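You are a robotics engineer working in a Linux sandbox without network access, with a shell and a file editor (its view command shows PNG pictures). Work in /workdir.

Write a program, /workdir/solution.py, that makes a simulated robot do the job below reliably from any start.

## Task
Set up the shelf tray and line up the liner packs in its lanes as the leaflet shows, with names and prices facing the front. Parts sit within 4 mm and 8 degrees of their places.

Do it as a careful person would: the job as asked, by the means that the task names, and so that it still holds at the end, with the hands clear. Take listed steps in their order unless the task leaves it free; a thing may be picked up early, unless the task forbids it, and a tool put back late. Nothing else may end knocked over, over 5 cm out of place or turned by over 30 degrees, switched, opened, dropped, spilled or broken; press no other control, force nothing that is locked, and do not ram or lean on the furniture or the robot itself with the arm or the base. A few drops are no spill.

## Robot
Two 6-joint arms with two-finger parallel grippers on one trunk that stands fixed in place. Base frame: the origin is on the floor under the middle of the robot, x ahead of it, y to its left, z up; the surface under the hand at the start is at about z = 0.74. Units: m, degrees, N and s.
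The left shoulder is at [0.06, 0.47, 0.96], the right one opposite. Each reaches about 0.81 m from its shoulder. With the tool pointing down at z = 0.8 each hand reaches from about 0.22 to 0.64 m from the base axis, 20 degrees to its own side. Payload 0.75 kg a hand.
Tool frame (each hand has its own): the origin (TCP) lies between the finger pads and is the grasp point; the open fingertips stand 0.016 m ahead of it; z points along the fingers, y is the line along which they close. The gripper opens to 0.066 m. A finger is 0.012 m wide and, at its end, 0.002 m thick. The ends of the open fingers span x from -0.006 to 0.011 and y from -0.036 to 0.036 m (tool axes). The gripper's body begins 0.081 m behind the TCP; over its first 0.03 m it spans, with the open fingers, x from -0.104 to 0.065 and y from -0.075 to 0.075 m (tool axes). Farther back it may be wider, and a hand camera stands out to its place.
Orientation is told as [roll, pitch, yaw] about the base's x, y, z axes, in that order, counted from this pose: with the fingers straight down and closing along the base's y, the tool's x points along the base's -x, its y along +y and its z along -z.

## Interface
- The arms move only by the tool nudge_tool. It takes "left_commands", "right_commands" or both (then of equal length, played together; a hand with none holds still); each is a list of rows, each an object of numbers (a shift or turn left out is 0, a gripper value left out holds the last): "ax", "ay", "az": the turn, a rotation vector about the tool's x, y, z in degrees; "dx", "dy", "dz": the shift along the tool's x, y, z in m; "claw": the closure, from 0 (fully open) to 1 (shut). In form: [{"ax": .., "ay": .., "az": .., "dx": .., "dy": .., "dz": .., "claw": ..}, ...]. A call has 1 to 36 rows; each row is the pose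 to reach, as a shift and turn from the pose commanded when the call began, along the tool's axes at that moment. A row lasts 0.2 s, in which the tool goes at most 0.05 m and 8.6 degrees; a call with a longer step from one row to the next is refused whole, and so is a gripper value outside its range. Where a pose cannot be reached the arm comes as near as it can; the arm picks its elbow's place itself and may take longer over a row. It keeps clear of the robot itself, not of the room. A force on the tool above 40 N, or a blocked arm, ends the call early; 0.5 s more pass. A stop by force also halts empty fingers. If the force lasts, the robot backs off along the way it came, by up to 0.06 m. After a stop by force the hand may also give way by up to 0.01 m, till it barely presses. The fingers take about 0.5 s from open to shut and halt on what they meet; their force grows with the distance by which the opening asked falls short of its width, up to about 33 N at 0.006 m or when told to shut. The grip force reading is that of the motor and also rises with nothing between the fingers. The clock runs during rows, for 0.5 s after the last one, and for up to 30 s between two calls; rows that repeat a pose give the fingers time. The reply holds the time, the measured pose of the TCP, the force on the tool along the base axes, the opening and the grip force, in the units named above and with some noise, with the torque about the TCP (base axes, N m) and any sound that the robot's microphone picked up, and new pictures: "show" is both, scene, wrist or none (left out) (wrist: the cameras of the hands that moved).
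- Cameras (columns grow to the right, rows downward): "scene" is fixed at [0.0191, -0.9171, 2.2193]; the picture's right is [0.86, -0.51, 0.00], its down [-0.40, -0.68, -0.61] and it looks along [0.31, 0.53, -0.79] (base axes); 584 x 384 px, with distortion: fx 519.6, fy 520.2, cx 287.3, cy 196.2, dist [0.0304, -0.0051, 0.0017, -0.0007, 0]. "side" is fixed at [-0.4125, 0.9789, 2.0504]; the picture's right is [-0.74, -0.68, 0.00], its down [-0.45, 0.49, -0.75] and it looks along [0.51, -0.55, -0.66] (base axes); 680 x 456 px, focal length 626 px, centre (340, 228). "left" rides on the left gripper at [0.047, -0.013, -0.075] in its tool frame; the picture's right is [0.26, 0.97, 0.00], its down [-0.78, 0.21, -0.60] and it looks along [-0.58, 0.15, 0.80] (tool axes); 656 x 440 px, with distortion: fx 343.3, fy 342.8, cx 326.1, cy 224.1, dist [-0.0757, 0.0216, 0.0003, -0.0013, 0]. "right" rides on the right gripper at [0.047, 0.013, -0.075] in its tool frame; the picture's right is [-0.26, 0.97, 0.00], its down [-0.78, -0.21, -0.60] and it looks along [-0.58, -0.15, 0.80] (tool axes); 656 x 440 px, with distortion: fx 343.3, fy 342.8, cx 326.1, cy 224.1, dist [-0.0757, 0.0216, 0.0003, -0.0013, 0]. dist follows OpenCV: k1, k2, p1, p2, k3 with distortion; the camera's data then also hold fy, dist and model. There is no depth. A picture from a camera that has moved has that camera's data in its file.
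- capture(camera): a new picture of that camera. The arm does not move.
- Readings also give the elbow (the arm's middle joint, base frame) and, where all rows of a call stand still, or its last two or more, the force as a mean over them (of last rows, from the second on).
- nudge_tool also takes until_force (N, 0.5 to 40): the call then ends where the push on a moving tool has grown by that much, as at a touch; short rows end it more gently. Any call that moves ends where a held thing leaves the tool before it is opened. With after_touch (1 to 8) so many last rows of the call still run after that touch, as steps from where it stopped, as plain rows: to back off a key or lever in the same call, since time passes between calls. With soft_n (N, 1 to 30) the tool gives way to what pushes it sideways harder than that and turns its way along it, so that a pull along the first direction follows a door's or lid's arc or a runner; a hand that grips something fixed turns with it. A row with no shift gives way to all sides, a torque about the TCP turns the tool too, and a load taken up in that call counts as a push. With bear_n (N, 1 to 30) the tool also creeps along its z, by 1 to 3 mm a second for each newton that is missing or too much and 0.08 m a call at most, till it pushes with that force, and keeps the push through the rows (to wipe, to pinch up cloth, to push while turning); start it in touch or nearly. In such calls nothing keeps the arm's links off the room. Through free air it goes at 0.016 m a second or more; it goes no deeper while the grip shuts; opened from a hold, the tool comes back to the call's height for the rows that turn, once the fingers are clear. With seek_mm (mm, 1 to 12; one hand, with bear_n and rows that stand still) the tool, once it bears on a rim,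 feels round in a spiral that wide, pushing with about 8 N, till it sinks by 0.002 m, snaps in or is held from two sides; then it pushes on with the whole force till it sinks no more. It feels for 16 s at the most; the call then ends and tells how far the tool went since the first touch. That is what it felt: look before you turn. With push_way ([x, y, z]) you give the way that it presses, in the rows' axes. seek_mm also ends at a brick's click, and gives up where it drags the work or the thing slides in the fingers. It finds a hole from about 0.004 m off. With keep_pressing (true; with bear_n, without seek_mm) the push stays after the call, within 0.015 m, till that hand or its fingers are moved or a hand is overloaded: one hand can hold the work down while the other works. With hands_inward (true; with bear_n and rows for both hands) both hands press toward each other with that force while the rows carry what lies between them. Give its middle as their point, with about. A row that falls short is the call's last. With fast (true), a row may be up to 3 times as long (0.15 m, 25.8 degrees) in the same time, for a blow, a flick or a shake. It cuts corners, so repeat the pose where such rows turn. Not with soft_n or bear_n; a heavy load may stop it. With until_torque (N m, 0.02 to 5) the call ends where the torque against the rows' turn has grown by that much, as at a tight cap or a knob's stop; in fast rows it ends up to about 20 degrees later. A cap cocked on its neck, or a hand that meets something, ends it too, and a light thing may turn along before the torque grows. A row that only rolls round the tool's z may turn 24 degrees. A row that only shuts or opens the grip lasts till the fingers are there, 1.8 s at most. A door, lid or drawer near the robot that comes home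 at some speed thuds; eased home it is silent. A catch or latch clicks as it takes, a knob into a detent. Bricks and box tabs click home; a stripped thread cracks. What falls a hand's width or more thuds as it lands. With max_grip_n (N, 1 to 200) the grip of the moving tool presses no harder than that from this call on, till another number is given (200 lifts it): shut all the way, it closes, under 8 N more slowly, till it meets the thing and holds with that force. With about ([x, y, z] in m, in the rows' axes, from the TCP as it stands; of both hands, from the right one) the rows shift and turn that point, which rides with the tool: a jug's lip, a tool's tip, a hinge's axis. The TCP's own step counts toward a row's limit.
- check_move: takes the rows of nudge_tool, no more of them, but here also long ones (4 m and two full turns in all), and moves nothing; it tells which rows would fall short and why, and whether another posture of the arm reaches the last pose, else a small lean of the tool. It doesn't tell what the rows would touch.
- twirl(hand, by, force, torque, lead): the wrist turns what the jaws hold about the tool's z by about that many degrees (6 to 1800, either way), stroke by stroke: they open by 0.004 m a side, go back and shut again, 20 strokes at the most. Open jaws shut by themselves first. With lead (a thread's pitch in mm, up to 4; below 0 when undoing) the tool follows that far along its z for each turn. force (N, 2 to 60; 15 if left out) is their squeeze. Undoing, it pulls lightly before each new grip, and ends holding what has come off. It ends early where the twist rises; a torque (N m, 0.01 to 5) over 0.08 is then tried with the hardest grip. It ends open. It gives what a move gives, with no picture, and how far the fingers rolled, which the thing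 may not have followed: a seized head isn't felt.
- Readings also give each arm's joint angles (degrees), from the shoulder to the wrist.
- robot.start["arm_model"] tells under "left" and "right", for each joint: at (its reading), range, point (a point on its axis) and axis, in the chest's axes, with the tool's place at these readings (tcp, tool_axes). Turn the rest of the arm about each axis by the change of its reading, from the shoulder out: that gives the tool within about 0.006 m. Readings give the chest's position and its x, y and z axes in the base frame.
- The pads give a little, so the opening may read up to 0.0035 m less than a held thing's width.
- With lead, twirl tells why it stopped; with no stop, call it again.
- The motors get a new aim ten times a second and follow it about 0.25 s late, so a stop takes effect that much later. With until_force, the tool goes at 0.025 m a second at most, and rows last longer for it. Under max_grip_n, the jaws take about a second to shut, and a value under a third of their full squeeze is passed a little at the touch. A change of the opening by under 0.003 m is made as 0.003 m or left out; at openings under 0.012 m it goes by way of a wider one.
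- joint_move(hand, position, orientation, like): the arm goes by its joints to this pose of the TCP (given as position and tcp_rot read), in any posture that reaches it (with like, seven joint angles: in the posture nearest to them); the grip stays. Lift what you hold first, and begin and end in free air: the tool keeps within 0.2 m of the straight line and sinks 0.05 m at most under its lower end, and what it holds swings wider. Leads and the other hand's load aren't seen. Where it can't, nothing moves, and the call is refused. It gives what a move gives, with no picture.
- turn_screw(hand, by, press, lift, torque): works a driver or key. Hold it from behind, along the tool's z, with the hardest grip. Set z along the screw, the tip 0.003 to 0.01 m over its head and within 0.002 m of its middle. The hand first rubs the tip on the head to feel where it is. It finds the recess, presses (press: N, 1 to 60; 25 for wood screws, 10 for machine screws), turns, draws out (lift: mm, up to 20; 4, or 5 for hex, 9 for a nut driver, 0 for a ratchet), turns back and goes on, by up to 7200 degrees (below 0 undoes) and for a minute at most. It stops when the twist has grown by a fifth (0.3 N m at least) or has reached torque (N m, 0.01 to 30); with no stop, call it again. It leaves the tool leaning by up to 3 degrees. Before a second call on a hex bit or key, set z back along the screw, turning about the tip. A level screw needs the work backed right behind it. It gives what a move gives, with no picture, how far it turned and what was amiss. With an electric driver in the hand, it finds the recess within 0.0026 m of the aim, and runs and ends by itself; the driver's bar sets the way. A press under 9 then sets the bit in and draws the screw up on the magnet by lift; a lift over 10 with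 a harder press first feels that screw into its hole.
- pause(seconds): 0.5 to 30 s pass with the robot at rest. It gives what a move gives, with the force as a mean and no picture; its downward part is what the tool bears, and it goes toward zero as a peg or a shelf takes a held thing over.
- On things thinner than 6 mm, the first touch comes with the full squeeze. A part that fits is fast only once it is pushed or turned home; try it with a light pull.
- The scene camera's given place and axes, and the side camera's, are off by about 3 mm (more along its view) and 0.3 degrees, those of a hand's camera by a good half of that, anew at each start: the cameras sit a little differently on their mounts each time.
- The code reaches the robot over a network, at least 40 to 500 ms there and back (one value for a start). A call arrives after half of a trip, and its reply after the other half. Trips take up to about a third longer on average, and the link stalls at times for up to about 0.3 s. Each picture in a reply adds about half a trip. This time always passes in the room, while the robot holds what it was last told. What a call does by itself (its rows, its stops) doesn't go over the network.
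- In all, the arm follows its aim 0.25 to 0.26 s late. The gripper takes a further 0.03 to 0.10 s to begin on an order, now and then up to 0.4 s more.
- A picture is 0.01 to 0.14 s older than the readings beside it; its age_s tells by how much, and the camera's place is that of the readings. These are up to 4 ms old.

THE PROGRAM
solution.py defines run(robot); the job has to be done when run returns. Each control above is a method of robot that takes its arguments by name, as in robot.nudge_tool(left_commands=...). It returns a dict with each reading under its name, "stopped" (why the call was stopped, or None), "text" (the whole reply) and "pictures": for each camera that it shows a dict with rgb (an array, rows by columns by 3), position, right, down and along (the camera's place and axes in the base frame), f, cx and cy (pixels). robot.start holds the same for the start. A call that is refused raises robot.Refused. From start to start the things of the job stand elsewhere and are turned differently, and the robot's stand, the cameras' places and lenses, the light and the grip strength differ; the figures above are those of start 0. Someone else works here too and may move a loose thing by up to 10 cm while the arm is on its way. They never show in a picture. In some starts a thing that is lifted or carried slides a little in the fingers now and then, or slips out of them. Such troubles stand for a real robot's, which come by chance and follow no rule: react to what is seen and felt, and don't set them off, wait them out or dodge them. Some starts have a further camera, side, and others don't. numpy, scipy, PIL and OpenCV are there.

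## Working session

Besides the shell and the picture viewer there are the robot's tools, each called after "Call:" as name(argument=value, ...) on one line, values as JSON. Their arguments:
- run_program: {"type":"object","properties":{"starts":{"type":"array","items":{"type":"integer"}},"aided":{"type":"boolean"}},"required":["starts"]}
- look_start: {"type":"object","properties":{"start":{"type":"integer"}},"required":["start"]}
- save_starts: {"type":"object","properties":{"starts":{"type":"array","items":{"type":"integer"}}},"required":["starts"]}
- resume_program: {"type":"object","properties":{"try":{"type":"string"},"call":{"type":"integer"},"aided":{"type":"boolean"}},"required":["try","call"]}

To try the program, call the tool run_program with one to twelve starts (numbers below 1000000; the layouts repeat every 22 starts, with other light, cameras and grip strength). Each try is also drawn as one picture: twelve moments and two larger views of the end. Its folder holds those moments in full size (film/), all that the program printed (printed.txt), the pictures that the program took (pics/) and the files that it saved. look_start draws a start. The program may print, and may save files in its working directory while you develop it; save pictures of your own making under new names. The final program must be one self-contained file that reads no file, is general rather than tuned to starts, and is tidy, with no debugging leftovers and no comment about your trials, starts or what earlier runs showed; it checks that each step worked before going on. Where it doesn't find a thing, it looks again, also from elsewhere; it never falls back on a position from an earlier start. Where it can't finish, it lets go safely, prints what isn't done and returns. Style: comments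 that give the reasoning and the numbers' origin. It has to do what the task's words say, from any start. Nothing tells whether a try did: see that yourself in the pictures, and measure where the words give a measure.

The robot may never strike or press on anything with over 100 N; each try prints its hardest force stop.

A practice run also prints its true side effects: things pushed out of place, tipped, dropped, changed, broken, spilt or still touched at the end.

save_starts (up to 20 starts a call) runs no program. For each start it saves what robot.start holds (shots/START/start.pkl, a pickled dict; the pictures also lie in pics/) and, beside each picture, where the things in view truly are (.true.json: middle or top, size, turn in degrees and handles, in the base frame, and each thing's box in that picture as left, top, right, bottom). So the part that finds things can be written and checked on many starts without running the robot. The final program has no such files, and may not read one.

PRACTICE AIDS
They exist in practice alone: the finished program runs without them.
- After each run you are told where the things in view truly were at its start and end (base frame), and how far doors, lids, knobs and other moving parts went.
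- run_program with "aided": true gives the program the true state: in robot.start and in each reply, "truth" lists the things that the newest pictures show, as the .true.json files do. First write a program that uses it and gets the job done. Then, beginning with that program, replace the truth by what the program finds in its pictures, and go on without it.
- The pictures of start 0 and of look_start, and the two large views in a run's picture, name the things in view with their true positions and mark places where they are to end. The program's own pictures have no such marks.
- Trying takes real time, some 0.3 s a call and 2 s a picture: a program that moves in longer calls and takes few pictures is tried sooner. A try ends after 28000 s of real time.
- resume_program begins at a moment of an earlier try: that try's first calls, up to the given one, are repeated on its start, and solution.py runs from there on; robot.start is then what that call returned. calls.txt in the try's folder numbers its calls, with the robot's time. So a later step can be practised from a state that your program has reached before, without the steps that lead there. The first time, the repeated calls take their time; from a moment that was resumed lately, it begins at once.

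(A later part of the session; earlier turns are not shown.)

```bash
cd /workdir && sed -n 1,345p src/g_job.py
```

```text
# ---------------------------------------------------------------- grips and places

PULL = 122 * MM         # brings the back slot within reach and leaves the tray's middle 45 mm inside the mat's edge
# The space over the mat and round it in which loose parts may stand, seen or not.
CROWD = Shape([(box((-270, 175), (-530, 530), (0, 66)), "film")], 1.0)
IN_STAND, IN_SLOT = spread((3, 2, 0.2), (2, 0.1, 1)), spread((2, 1, 3), (3, 2, 0.5))
TRAY_STILL, TRAY_MOVED = spread((1, 1, 0.4), (0.1, 0.1, 0.3)), spread((40, 40, 0.4), (0.1, 0.1, 5))
# How far the fingers reach down a part: 20 mm as a rule, so that it stays in them if it slides a little. They are
# wedges, 2 mm thick plus 0.44 of the depth, and have 8 mm between packs, 14 behind the fence and 12 behind a ticket.
DEPTHS = {"back plate": 24 * MM, "fence": 14 * MM, "plain ticket": 14 * MM, "rose ticket": 14 * MM}
SHALLOW = 9 * MM
# How far the fingers open to let go: 4 mm at the crowded front, and 3 more for a pack, which springs back by that.
RELEASE = {"back plate": 11 * MM, "divider": 11 * MM, "plain pack": 6 * MM, "rose pack": 6 * MM}
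STOP = 5                    # setting a part down on its way costs as much as an awkward grip
FIRM, GENTLE = 200, 15      # N: the full squeeze for plates; less for the soft packs


def grip(point, tilt, lean=0, flip=0):
    """The tool with its fingertips at a point, closing along y; tilt turns it about y, lean about x."""
    return pose(turn(Y, tilt) @ turn(X, lean) @ turn(Z, flip) @ DOWN, point) @ shift(*-TIP)


def grips(part, shallow=False):
    """Ways to take a part by its faces, with their costs.

    The hand tilts along the part, and holds a plate off centre, where the reach needs it. For a pack that is out
    of reach otherwise, the hand also leans across it.
    """
    depth = SHALLOW if shallow else DEPTHS.get(part.kind, 20 * MM)
    offsets = (-0.4, -0.3, -0.15, 0, 0.15, 0.3, 0.4) if part.length > 0.1 else (0,)
    leans = (0, -15, 15, -25, 25) if part.is_pack and not shallow else (0,)
    found = []
    for offset, tilt, lean, flip in itertools.product(offsets, range(-48, 49, 6), leans, (0, 180)):
        G = grip((offset * part.length, 0, part.height - depth - part.thickness / 2 * np.sin(abs(lean) * DEG)), tilt, lean, flip)
        # With the camera's side of the hand down, it would see the part at a grazing angle.
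        found.append((G, (tilt / 35) ** 2 + 8 * offset ** 2 + abs(lean) / 3 + 3 * max(-G[2, 0], 0)))
    return map(np.array, zip(*found))


class Place(Frame):
    """Where a part belongs in the tray, and the part that is meant for it."""

    def __init__(self, tray, kind, x, y, yaw=-90):
        super().__init__(flat(x * MM, y * MM, FLOOR * MM, yaw), tray)
        self.kind, self.part = kind, None
        # A pack is set down ahead of its place, where the fingers have room, but 4 mm short of the fence's rail.
        self.entry = shift(y=-min(12, x - PACK_X[-1] + 6) * MM * kind.endswith("pack"))
        # The fence goes in leaning forward, as its slot allows, which keeps the rear finger off the packs.
        if kind == "fence":
            self.entry = pose(turn(X, 6), 3 * MM * Z)

    def poses(self, entry=np.eye(4)):
        """Unprinted plates go in either way round."""
        printed = self.kind.endswith(("pack", "ticket"))
        return [self.world() @ entry @ flat(0, 0, 0, yaw) for yaw in ((0,) if printed else (0, 180))]

    def offset(self, part):
        """Shift and turn from the place to a part."""
        return min((difference(T, part.world()) for T in self.poses()), key=lambda x: abs(x[5]))

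    def filled(self, shift_mm=2.8, turn_deg=7):
        """Inside the 4 mm and 8 degrees asked for by what a picture may err; a plate has to be down at both ends."""
        if self.part is None:
            return False
        x = self.offset(self.part)
        return (np.linalg.norm(x[:2]) < shift_mm * MM and np.linalg.norm(x[3:]) < turn_deg * DEG
                and x[2] + abs(x[4]) * self.part.length / 2 < 5 * MM)


def leaflet_steps(tray):
    """The places in the leaflet's order. Lanes fill from the back; the plain one is on the robot's left."""
    places = [Place(tray, "back plate", BACK_X, 0)]
    places += [Place(tray, "divider", (BACK_X + FENCE_X) / 2, y, 0) for y in (LANE, 0, -LANE)]
    lanes = (("plain", LANE / 2), ("rose", -LANE / 2))
    places += [Place(tray, name + " pack", x, y) for name, y in lanes for x in PACK_X]
    places += [Place(tray, "fence", FENCE_X, 0)]
    return places + [Place(tray, name + " ticket", TICKET_X, y) for name, y in lanes]


# Camera orientations to choose from: every direction from 42 degrees up, and every roll about it.
AIM = unit(np.array([0, -0.17, 1]))     # the clearest part of the picture, just above the fingertips
SIGHTS = np.array([turn(Z, azimuth) @ turn(Y, 90 + elevation) @ turn(Z, roll) @ turn(X, -9.6)
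                   for azimuth in range(0, 360, 20) for elevation in (84, 70, 56, 42) for roll in range(0, 360, 30)])


# ---------------------------------------------------------------- the job

class Job:
    def __init__(self, robot):
        self.robot = robot
        self.arms = [Arm(robot, "left"), Arm(robot, "right")]
        self.arms[0].other, self.arms[1].other = self.arms[::-1]
        self.tray = Frame(np.eye(4), None, tray_shape())
        self.mat = Frame(np.eye(4), self.tray, mat_shape())
        self.crowd = Frame(np.eye(4), self.mat, CROWD)
        self.parts, self.places = [], leaflet_steps(self.tray)
        self.home = None            # where the tray stood
        self.lost_at = None         # where a part was last known before it went missing

    def things(self, but=None):
        """Everything that stands on the table."""
        held = [arm.held for arm in self.arms]
        return [self.tray, self.mat] + [p for p in self.parts if p is not but and p not in held]

    def scene(self, arm):
        """Everything that an arm's camera may have in view."""
        return [self.tray, self.mat] + self.parts + arm.other.limbs()[:7]

    # ------------------------------------------------------------ going about

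    def path(self, arm, goal):
        """A clear way in joint space: straight if possible, else bowed up and back by shoulder and elbow."""
        things, other = self.things() + [self.crowd], arm.other.limbs()

        def room(q):
            limbs = arm.limbs(q)
            return min(clearance(limbs, things, 12 * MM), clearance(limbs, other, 42 * MM) - 30 * MM)

        needed = min(room(arm.q), room(goal)) - 2 * MM
        for bow in ((0, 0), (-3, 0), (-6, 0), (-10, 0), (-15, 10), (-30, 25), (-45, 35), (-65, 45)):
            u = np.linspace(0, 1, int(max(np.abs(goal - arm.q).max() / 5, -bow[0] / 2)) + 3)[1:, None]
            u = (1 - np.cos(np.pi * u)) / 4 + u / 2         # eases in and out
            path = arm.q + (goal - arm.q) * u + np.sin(np.pi * u) * np.r_[0, bow, 0, 0, 0]
            path[:-1] = np.clip(path[:-1], LOW - 4, HIGH + 4)
            if all(room(q) >= needed for q in path[:-1]):
                return path
        return None

    def travel(self, arm, goal):
        """Takes an arm over the parts to these joint angles. Ends early if what it holds slips out."""
        arm.rise()
        for _ in range(4):
            if not arm.command_known:
                arm.jump(arm.q - play(arm.side, arm.q)[0])
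            path = self.path(arm, goal)
            if path is None and not self.parked(arm.other):
                self.park(arm.other)
                path = self.path(arm, goal)
            if path is None:
                break
            if arm.follow(path) or self.dropped(arm):
                return
        raise Stuck(f"the {arm.name} arm finds no way")

    def rest(self, arm):
        return solve(arm.side, pose(DOWN, (0.3, 0.5 * arm.side, 1.03)))

    def parked(self, arm):
        return np.abs(arm.q - self.rest(arm)).max() < 6

    def park(self, arm):
        if not self.parked(arm):
            self.travel(arm, self.rest(arm))

    def dropped(self, arm):
        """Notes it if the held part has left the fingers."""
        lost = arm.held is not None and (not arm.grips(arm.held) or "left the tool" in (arm.stop or ""))
        if lost:
            self.forget(arm.held)
        return lost

    def forget(self, part):
        self.lost_at = np.r_[part.world()[:2, 3], MAT_TOP + 35 * MM]
        self.parts.remove(part)
        for place in self.places:
            if place.part is part:
                place.part = None
        for arm in self.arms:
            if arm.held is part:
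                arm.held = None

    # ------------------------------------------------------------ looking

    def viewpoint(self, arm, points, distance, dislike, avoid=(), keep_off=()):
        """Joint angles from which the camera sees most of the points; dislike rates the directions of sight."""
        rotations = np.r_[SIGHTS, SIGHTS]
        sights = rotations @ AIM
        cameras = np.tile(np.eye(4), (len(sights), 1, 1))
        cameras[:, :3, :3] = rotations
        cameras[:, :3, 3] = points.mean(0) - sights * distance * np.repeat((1, 1.3), len(SIGHTS))[:, None]
        tools = cameras @ inv(arm.mount)
        cost = (arm.strain(tools) + dislike(sights) + np.repeat((0, 0.4), len(SIGHTS))
                + np.abs(solve(arm.side, tools) - arm.q).max(1) / 300)
        for eye in avoid:
            cost += 2 * np.exp(-((cameras[:, :3, 3] - eye) ** 2).sum(1) / 0.07 ** 2)
        other = arm.other.limbs()
        lens, best = copy.copy(arm.lens), (np.inf, None)
        for k in np.argsort(cost)[:250]:
            if cost[k] >= best[0]:
                break
            lens.frame = Frame(cameras[k])
            total = cost[k] + 4 * (1 - lens.sees(points, other[:7] + list(keep_off)).mean())
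            if total < best[0]:
                q = arm.joints(tools[k])
                limbs = arm.limbs(q)
                if (clearance(limbs, self.things() + [self.crowd], 0.03) >= 0.03
                        and clearance(limbs, other + list(keep_off), 0.06) >= 0.06):
                    best = total, q
        if best[1] is None:
            raise Stuck(f"the {arm.name} camera finds no viewpoint")
        return best[1]

    def look(self, arm, *aim, **limits):
        if arm.claw:
            arm.open(OPEN)
        self.travel(arm, self.viewpoint(arm, *aim, **limits))
        return arm.view()

    def tray_points(self):
        return apply(self.tray.T, box((-135, -95, 115, 135), (-95, -45, 0, 45, 95), (RAIL_TOP,)))

    def locate_tray(self):
        """A first estimate from whichever camera shows the tray. From here on it defines where things are."""
        for arm in self.arms:
            arm.jump(self.rest(arm))
        for camera in ("scene", "side"):
            if camera in self.robot.start["pictures"]:
                if find_tray(View(self.robot.capture(camera=camera)["pictures"][camera]), self.tray, self.things()):
                    return
        for y, arm in itertools.product((0.1, -0.05), self.arms):
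            arm.jump(solve(arm.side, pose(DOWN, (0.32, y * arm.side, 1.05))))
            found = find_tray(arm.view(), self.tray, self.things())
            arm.jump(self.rest(arm))
            if found:
                return
        raise Stuck("the tray isn't to be seen")

    def calibrate(self, arm):
        """The readings are off by up to 12 mm and 6 degrees; pictures of the tray from varied postures mend that."""
        self.park(arm.other)
        used, eyes = 0, []
        for batch in range(3):
            shots = []
            for k in range(6 if batch else 8):
                # Round the arm's side of the tray, steeply and flatly in turn.
                way = turn(Z, -arm.side * (0, 75, 30, 110)[k % 4]) @ turn(Y, (45, 80, 62)[k % 3]) @ X
                self.travel(arm, self.viewpoint(arm, self.tray_points(), 0.25, lambda s: 8 * (1 - s @ way), avoid=eyes))
                shots.append((arm.picture(), arm.q))
                eyes.append(apply(arm.tool.T, arm.mount[:3, 3]))
            if used or arm.fit_mount([picture for picture, _ in shots]):
                used += sum(arm.learn(*shot, self.tray, self.scene(arm)) for shot in shots)
            if used >= 6:
                return
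        raise Stuck(f"the {arm.name} camera doesn't make out the tray")

    def see_tray(self, view, arm):
        return any(Fit(view, [self.tray], self.scene(arm), self.tray, prior, least=0.65).good
                   for prior in (TRAY_STILL, TRAY_STILL * (5, 5, 1, 1, 1, 5) * (5, 5, 1, 1, 1, 5), TRAY_MOVED))

    def base_under(self, T):
        return self.tray if np.abs(apply(inv(self.tray.T), T[:3, 3])[:2] / (0.146, 0.102)).max() < 1 else self.mat

    def measure(self, view, arm, part, prior):
        if not part.is_pack:
            return Fit(view, [part], self.scene(arm), part, prior).good
        if part is not arm.held:        # one picture tells little of height and tilt, so their errors mustn't add up
            T = part.world()
            part.put(flat(*T[:2, 3], MAT_TOP + FLOOR * MM * (self.base_under(T) is self.tray), yaw_of(T)), part.parent)
        return fit_print(view, part, self.scene(arm), prior) > 0

    def views_of(self, arm, part, also=np.zeros((0, 3)), keep_off=()):
        """Pictures of a part from up to three viewpoints that suit it."""
        marks = box((-0.5, -0.4, 0, 0.4, 0.5), (0,), (0.3, 1)) * (part.length / MM, 0, part.height / MM)
        points, eyes = np.r_[apply(part.world(), marks), also], []

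        def dislike(sights):
            # Packs from above; plates obliquely, so that both face and line show; tickets from their printed side.
            across = sights @ part.world()[:3, 1]
            across = across if part.kind.endswith("ticket") else np.abs(across)
            return 4 * (1 + sights[:, 2]) if part.is_pack else 16 * (across - 0.45) ** 2 + 4 * (sights[:, 2] + 0.75) ** 2

        for _ in range(3):
            view = self.look(arm, points, 0.18 + part.length / 3 + 0.03 * bool(len(also)), dislike, avoid=eyes, keep_off=keep_off)
            eyes.append(view.eye())
            yield view

    def check(self, arm, part, prior, views=()):
        """Measures a part and the tray in these views or in new ones. A part that is in none of them is forgotten."""
        for view in itertools.chain(views, self.views_of(arm, part)):
            if part.parent is self.tray:
                self.see_tray(view, arm)
            if self.measure(view, arm, part, prior):
                return True
        self.forget(part)
        return False

    def missing(self):
        return [kind for kind in KINDS if sum(p.kind == kind for p in self.parts) < sum(p.kind == kind for p in self.places)]

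    def survey(self):
        """Looks over the mat and the table round it until all parts are known; first where one went missing."""
        beside = [(x, y * side) for x, y in ((10, 250), (60, 320), (-70, 300), (60, 200)) for side in (1, -1)]
        around = [(x, y) for x in (-200, -50, 100) for y in (-440, -300, -150, 0, 150, 300, 440)]
        spots = [apply(self.mat.world(), np.array([x, y, 35]) * MM) for x, y in beside + around]
        if self.lost_at is not None:
            spots = [self.lost_at] * 2 + sorted(spots, key=lambda s: np.linalg.norm(s - self.lost_at))[:14]
        for packs in (True, False):
            for k, spot in enumerate(spots):
                wanted = [kind for kind in self.missing() if kind.endswith("pack") == packs]
                if not wanted:
                    break
                arm = self.arms[bool(spot[1] < 0)]
                # Packs show best from above; plates obliquely, from the outside and from the robot's side in turn.
                way = -Z if packs else turn(Z, -arm.side * (55, 80, 15)[k // 2 % 3]) @ turn(Y, 56) @ X
                view = self.look(arm, spot + box((-110, 0, 110), (-70, 0, 70), (0,)), 0.25 if packs else 0.3,
                                 lambda sights: 25 * (1 - sights @ way))
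                for part in find_packs(view, self.things()[:2]) if packs else find_plates(view, self.scene(arm), wanted):
                    if clearance([part], self.parts) > -2 * MM * packs:
                        part.put(part.T, self.tray if self.base_under(part.T) is self.tray else None)
                        self.parts.append(part)

    # ------------------------------------------------------------ planning

    def fits(self, arm, part, T, G, gap, room=-2 * MM):
        """Whether the hand fits round a part at T. The fingertips need this room, or may brush a neighbour."""
        hand, things, own = arm.hand(T @ G, gap), self.things(but=part), [Frame(T, None, part.shape)]
        return (clearance(hand[2:4], things, 4 * MM) >= 4 * MM and clearance(hand[4:], things + own, 6 * MM) >= 6 * MM
                and clearance(hand[:2], things, 2 * MM) > room)

    def effort(self, arm, tools):
        return arm.strain(tools) + arm.strain(shift(z=LIFT) @ tools)

    def stops(self, part, place):
        """Free places where a part can be set down on its way, to be taken anew or by the other hand."""
        if part.is_pack:
            poses = [self.tray.T @ flat(-70 * MM, y * MM, FLOOR * MM, -90) for y in (LANE / 2, -LANE / 2)]
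            poses += [self.mat.world() @ flat(x * MM, y * MM, 0, yaw) for x in (-115, -10) for y in (175, 275, 375)
                      for yaw in (-90, 0, 180)]
        else:
            poses = [T for p in self.places if p is not place and KINDS[p.kind][0] == KINDS[part.kind][0] for T in p.poses()]
        others = [p for p in self.parts if p is not part]
        return [T for T in poses if clearance([Frame(T, None, part.shape)], others) > (5 * MM if part.is_pack else 1 * MM)
                and np.linalg.norm(T[:3, 3] - part.world()[:3, 3]) > 0.02]

    def plan(self, part, place):
        """The first leg of the cheapest way to the place, over at most two stops: (cost, arm, grip, destination)."""
        G, cost = grips(part)
        goals = place.poses(place.entry)
        poses = [part.world()] + goals + self.stops(part, place)
        effort = np.array([[self.effort(arm, T @ G) for arm in self.arms] for T in poses])
        checked = set()

        def leg(a, b):
```

```bash
cd /workdir && sed -n 345,700p src/g_job.py
```

```text
        def leg(a, b):
            """The cheapest arm and grip from one pose to another. Room for the hand is only checked for the best."""
            while True:
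                total = effort[a] + effort[b] + cost
                i, k = np.unravel_index(total.argmin(), total.shape)
                new = [p for p in (b, a) if (p, k) not in checked]
                if not new or total[i, k] == np.inf:
                    return total[i, k], self.arms[i], G[k], poses[b]
                checked.add((new[0], k))
                gap = OPEN if abs(G[k][2, 1]) > 0.2 else part.thickness + 3 * MM       # a leaning hand opens wide
                if not self.fits(self.arms[i], part, poses[new[0]], G[k], gap):
                    effort[new[0], :, k] = np.inf

        # Cost from each pose on to the end, working back from the place.
        onward = {b: 0 for b in range(1, 1 + len(goals))}
        best = (np.inf, None, None, None)
        for stops in range(3):
            for b in sorted(onward, key=onward.get):
                if onward[b] < best[0]:
                    first = leg(0, b)
                    best = min(best, (first[0] + onward[b],) + first[1:], key=lambda option: option[0])
            if best[0] < STOP * (stops + 1) or stops == 2:
                break
            near = sorted(onward, key=onward.get)[:4]
            for a in range(1 + len(goals), len(poses)):
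                if np.isfinite(effort[0] + effort[a]).any() or not stops:
                    onward[a] = min([onward.get(a, np.inf)] + [leg(a, b)[0] + onward[b] + STOP for b in near if b != a])
        return best

    # ------------------------------------------------------------ moving the tray

    def drag_tray(self, goal, handles, squeeze):
        """Slides the tray to a pose with the hand at one of these tool poses (tray frame), watched by the other."""
        start = self.tray.T
        cost = np.array([self.effort(arm, start @ handles) + self.effort(arm, goal @ handles) for arm in self.arms])
        cost += 3 * (1 + handles[:, 2, 2])
        for i, k in zip(*np.unravel_index(np.argsort(cost, None), cost.shape)):
            arm, G = self.arms[i], handles[k]
            if cost[i, k] == np.inf:
                raise Stuck("the tray is out of reach")
            if clearance(arm.hand(start @ G, 0.03)[2:], self.things(), 4 * MM) >= 4 * MM:
                break
        self.park(arm.other)
        arm.open(24 * MM if squeeze else OPEN)
        self.travel(arm, arm.joints(shift(z=LIFT) @ start @ G))
        swept = arm.limbs(arm.joints(start @ G)) + arm.limbs(arm.joints(goal @ G))
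        self.check_tray(arm.other, swept)
        beside = self.tray.T @ shift(0 if squeeze else -8 * MM) @ G
        arm.settle(shift(z=0.02) @ beside, TIP[None], 1 * MM)
        if arm.settle(beside, TIP[None], 1.5 * MM, pace=8 * MM):
            if squeeze:
                arm.shut(FIRM)
            # The pushing hand can't take back an overshoot, so it covers ever less of what is left, with a look between.
            for short in (0, 0) if squeeze else (0.06, 0.025, 0.01, 0.004, 0.0015, 0.0005, 0.0005):
                if np.linalg.norm(difference(self.tray.T, goal)[:2]) > short + (4 * MM if squeeze else 0.5 * MM):
                    if not self.drag(arm, goal @ shift(-short), G):
                        break
                    self.check_tray(arm.other, swept, again=True)
                    G = inv(self.tray.T) @ arm.tool.T
                    G[2, 3] = handles[k][2, 3]
            # Take the strain out of the arm before letting go.
            arm.drag = np.zeros(6)
            arm.send([arm.q - play(arm.side, arm.q)[0]] * 2)
        if squeeze:
            arm.open(24 * MM)
        else:
            arm.line(shift(-5 * MM) @ arm.tool.T)
        arm.line(shift(z=LIFT) @ arm.tool.T)
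        self.check_tray(arm.other, swept, again=True)

    def drag(self, arm, goal, G):
        """Leads the tray with the tool at G in it. Its friction holds the soft joints back, which is made up for."""
        start, way = self.tray.T, difference(self.tray.T, goal)
        legs = int(np.linalg.norm(way[:3]) / 0.025) + 1
        for share in np.arange(1, legs + 1) / legs:
            aim = start @ step(way * share) @ G
            if not arm.line(aim, pace=8 * MM, learn=False):
                break
            arm.drag += np.clip(0.7 * (arm.q - arm.joints(aim)), -1.5, 1.5)
        T = arm.tool.T @ inv(G)
        self.tray.T = flat(*T[:2, 3], MAT_TOP, yaw_of(T))
        return not arm.stop

    def check_tray(self, arm, keep_off=(), again=False):
        """Measures the tray from up to three viewpoints; again, first from where the camera is."""
        eyes = []
        for k in range(-again, 3):
            view = arm.view() if k < 0 else self.look(arm, self.tray_points(), 0.27, lambda s: 3 * (1 + s[:, 2]),
                                                      avoid=eyes, keep_off=keep_off)
            if self.see_tray(view, arm):
                return
            eyes.append(view.eye())
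        raise Stuck("the tray isn't to be seen")

    def pull_tray(self):
        """No hand reaches the back slot where the tray stands, so it is drawn nearer by the middle divider's rails."""
        goal = self.home @ shift(-PULL)
        handles = np.array([grip((-0.1, 0, 9 * MM), tilt, 0, flip) for tilt in (-22, -28) for flip in (0, 180)])
        for _ in range(3):
            if np.abs(difference(goal, self.tray.T) / (0.008, 0.012, 1, 1, 1, 5 * DEG)).max() < 1:
                return
            self.drag_tray(goal, handles, squeeze=True)
        raise Stuck("the tray doesn't come nearer")

    def push_tray(self):
        """Both open fingertips against the front rails push the tray back to where it stood, without turning it."""
        handles = np.array([grip((-0.149, 0, 6 * MM), tilt, 0, flip) for tilt in (-8, -12, -16, -20) for flip in (0, 180)])
        for _ in range(4):
            if difference(self.home, self.tray.T)[0] > -2 * MM:
                return
            self.drag_tray(self.home, handles, squeeze=False)
        raise Stuck("the tray doesn't go back")

    # ------------------------------------------------------------ moving a part

    def grasp(self, arm, part, G):
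        """Closes the fingers on a part. Returns whether it is between them; if not, the hand is up again."""
        self.park(arm.other)
        if arm.claw:
            arm.open(OPEN)
        # Someone may have moved it meanwhile. From over the grip, the camera sees a pack well but a plate edge on.
        if part.is_pack:
            self.travel(arm, arm.joints(shift(z=LIFT) @ part.world() @ G))
        if not self.check(arm, part, *((ON_MAT, [arm.view()]) if part.is_pack else (IN_STAND,))):
            return False
        T = part.world() @ G
        self.travel(arm, arm.joints(shift(z=LIFT) @ T))
        gaps = (OPEN, 62 * MM, 58 * MM, 54 * MM) if part.is_pack else (24 * MM, 14 * MM, 8 * MM)
        gap = next((gap for gap in gaps if self.fits(arm, part, part.world(), G, gap, room=1.5 * MM)), gaps[-1])
        arm.open(gap)
        play_left = min(max((gap - part.thickness) / 4, 1 * MM), 2 * MM)
        there = arm.settle(shift(z=part.height - apply(G, TIP)[2] + 10 * MM) @ T, TIP[None], play_left)
        if there and part.is_pack:
            there = self.measure(arm.view(), arm, part, ON_MAT) and np.linalg.norm(difference(T, part.world() @ G)[:3]) < 5 * MM
        there = there and arm.settle(T, TIP[None], 1.5 * MM, pace=8 * MM)
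        held = inv(arm.tool.T) @ part.world()
        if there:
            arm.shut(GENTLE if part.is_pack else FIRM)
        if not (there and arm.grips(part)):
            arm.open(gap)
            arm.rise()
            return False
        # The fingers turn the part's faces square to them and centre it, but tip a pack by only a fifth of their lean.
        normal = unit(G[1, :3] * (0.8, 1, 0.8))
        held = shift(*TIP) @ pose(turn(np.cross(held[:3, 1], normal), 1 / DEG)) @ shift(*-TIP) @ held
        held[1, 3] += (TIP - held[:3, 3]) @ normal / normal[1]
        arm.origin = part.world()
        part.T, part.parent, part.shape, arm.held = held, arm.tool, SHAPES[part.kind, False], part
        return True

    def watch(self, arm, part, goal):
        """The other hand's camera measures the tray, and a held plate against it. Returns whether it did."""
        watcher, low = arm.other, arm.limbs(arm.joints(goal @ inv(part.T)))[:7]
        if part.is_pack:
            return self.check_tray(watcher, low)
        return any(self.see_tray(view, watcher) and self.measure_held(view, watcher, part)
                   for view in self.views_of(watcher, part, self.tray_points()[::2], low))

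    def measure_held(self, view, arm, part):
        """A held part can slide along the fingers and swing about the line between them, but little else."""
        if part.is_pack:        # its print tells where its top is, but hardly how it is tilted
            return self.measure(view, arm, part, spread((2, 0.05, 2), 0.02))
        pivot = Frame(pose(part.T[:3, :3], TIP - 4 * MM * Z), part.parent)
        x, y, z = apply(inv(pivot.T), part.T[:3, 3])
        lever = np.eye(6)
        lever[:3, 3:] = [[0, z, -y], [-z, 0, x], [y, -x, 0]]
        priors = [spread((slide, 0.9, slide), (1.2, swing, 0.5)) for slide, swing in ((2, 2), (6, 10))]
        return any(self.measure(view, arm, part, lever @ prior @ lever.T) for prior in priors)

    def put(self, arm, part, goal):
        """Sets the held part down at a pose in the tray or on the mat, and lets go."""
        base = self.base_under(goal)
        goal = Frame(inv(base.world()) @ goal, base)

        def tool(height):
            return shift(z=height) @ goal.world() @ inv(part.T)

        self.travel(arm, arm.joints(tool(LIFT)))
        for attempt in range(4):
            if arm.held is None or self.dropped(arm):
                return
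            if part.is_pack:
                view = arm.view()
                if base is self.tray and not self.see_tray(view, arm):
                    self.watch(arm, part, goal.world())
                self.measure_held(view, arm, part)
                arm.settle(tool(0.07), part.ends(), 1.5 * MM)
            else:
                arm.line(tool(0.035))
                if not self.watch(arm, part, goal.world()) and not attempt:
                    continue
            arm.settle(tool(0.017), part.ends(), 0.7 * MM, pace=8 * MM)
            if self.dropped(arm):
                return
            arm.line(tool(-1.5 * MM), pace=4 * MM, learn=False)
            if self.dropped(arm):
                return
            if arm.miss(tool(0), part.ends())[:, 2].max() < 7 * MM:     # on a rail it would stand 12 mm high
                return self.release(arm, part, goal.world())
            arm.line(tool(LIFT if part.is_pack else 0.02))
        raise Stuck(f"the {part.kind} doesn't go down")

    def release(self, arm, part, T):
        """Lets go of a part that should now stand at T, and looks where it does."""
        arm.open(arm.gap + RELEASE.get(part.kind, 4 * MM))
        arm.held = None
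        part.put(T, self.tray if self.base_under(T) is self.tray else None)
        arm.line(shift(z=0.024) @ arm.tool.T, pace=5 * MM, learn=False)
        arm.line(shift(z=LIFT - 0.024) @ arm.tool.T)
        arm.rise()
        if part.is_pack:
            arm.open(OPEN)
            self.check(arm, part, ON_MAT, [arm.view()])
        else:
            self.check(arm.other, part, IN_SLOT, [arm.other.view()])

    def slide(self, place):
        """Shifts a pack the last millimetres, held by its top only: a deeper finger has no room behind it."""
        part = place.part
        G, cost = grips(part, shallow=True)
        cost = np.array([cost + self.effort(arm, part.world() @ G) + self.effort(arm, place.world() @ G) for arm in self.arms])
        i, k = np.unravel_index(cost.argmin(), cost.shape)
        if cost[i, k] == np.inf:
            raise Stuck(f"the {part.kind} is out of reach")
        if self.grasp(self.arms[i], part, G[k]):
            self.arms[i].settle(shift(z=1 * MM) @ place.world() @ inv(part.T), part.ends(), 0.7 * MM, pace=4 * MM)
            self.release(self.arms[i], part, part.world())

    def carry(self, place):
        """Takes the part that is meant for a place, or else the handiest one, a leg of its way there."""
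        taken = [p.part for p in self.places]
        choice = [place.part] if place.part else [p for p in self.parts if p.kind == place.kind and p not in taken]
        if not choice:
            raise Stuck(f"no {place.kind} is to be seen")
        (cost, arm, G, goal), part = min(((self.plan(p, place), p) for p in choice), key=lambda option: option[0][0])
        if cost == np.inf:
            raise Stuck(f"the {place.kind} is out of reach")
        place.part, goal = part, inv(self.tray.T) @ goal
        if self.grasp(arm, part, G):
            arm.line(shift(z=0.02) @ arm.tool.T, pace=6 * MM, learn=False)      # slowly out of the stand
            if not self.dropped(arm):
                arm.line(shift(z=LIFT - 0.02) @ arm.tool.T)
            if not self.dropped(arm):
                self.put(arm, part, self.tray.T @ goal)

    def free_hands(self):
        """After a step that failed: sets down what is held, if need be right below, and lifts the hands."""
        for arm in self.arms:
            if arm.held and not self.dropped(arm):
                try:
                    self.put(arm, arm.held, arm.origin)
                except (Stuck, self.robot.Refused):
                    if arm.held:
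                        arm.line(shift(z=MAT_TOP - arm.held.world()[2, 3]) @ arm.tool.T, pace=5 * MM, learn=False)
                        arm.open(min(arm.gap + 10 * MM, OPEN))
                        self.forget(arm.held)
            arm.rise()

    def fill(self, place):
        """Brings a part to its place and sees that it sits there."""
        failures, slides = 0, 0
        for _ in range(12):
            # A pack that has been slid gets one more go if it is over 1.8 mm off, while there is room to work.
            if place.filled(1.8 if slides == 1 else 2.8):
                return
            try:
                if self.missing() and self.lost_at is not None:
                    self.survey()
                if place.kind.endswith("pack") and place.filled(25, 15):
                    slides += 1
                    self.slide(place)
                else:
                    self.carry(place)
            except (Stuck, self.robot.Refused):
                self.free_hands()
                failures += 1
                if failures == 3:
                    raise
        if not place.filled():
            raise Stuck(f"the {place.kind} doesn't come to sit in its place")

    def complete(self, places):
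        """Fills places in their order, then looks them over, since a hand may have brushed what was in before."""
        for _ in range(3):
            for place in places:
                self.fill(place)
            self.inspect(places)
            if all(place.filled() for place in places):
                return
        raise Stuck("some parts don't stay in their places")

    def inspect(self, places):
        """Measures the parts anew, but for the dividers, which the packs hide and hem in."""
        arm = self.arms[bool(self.tray.T[1, 3] < 0)]
        self.park(arm.other)
        self.check_tray(arm)
        for place in places:
            if place.part and place.kind != "divider":
                self.check(arm, place.part, ON_MAT if place.part.is_pack else IN_SLOT)

    def prepare(self):
        self.locate_tray()
        self.home = self.tray.T
        self.mat.put(self.tray.T @ shift(2 * MM))
        for arm in self.arms:
            self.calibrate(arm)
        self.survey()
        self.lost_at = None

    def assemble(self):
        self.prepare()
        self.pull_tray()
        self.complete(self.places[:-3])
        self.push_tray()            # by its front rails, while these are still empty
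        self.complete(self.places)


def run(robot):
    job = Job(robot)
    try:
        job.assemble()
    except (Stuck, robot.Refused) as trouble:
        print(f"Not finished: {trouble}.")
    try:
        job.free_hands()
        for arm in job.arms:
            job.park(arm)
    except (Stuck, robot.Refused) as trouble:
        print(f"The hands aren't back at rest: {trouble}.")
    open_places = [place.kind for place in job.places if not place.filled()]
    print(f"Not in place: {', '.join(open_places)}." if open_places else "All parts are in their places.")
```

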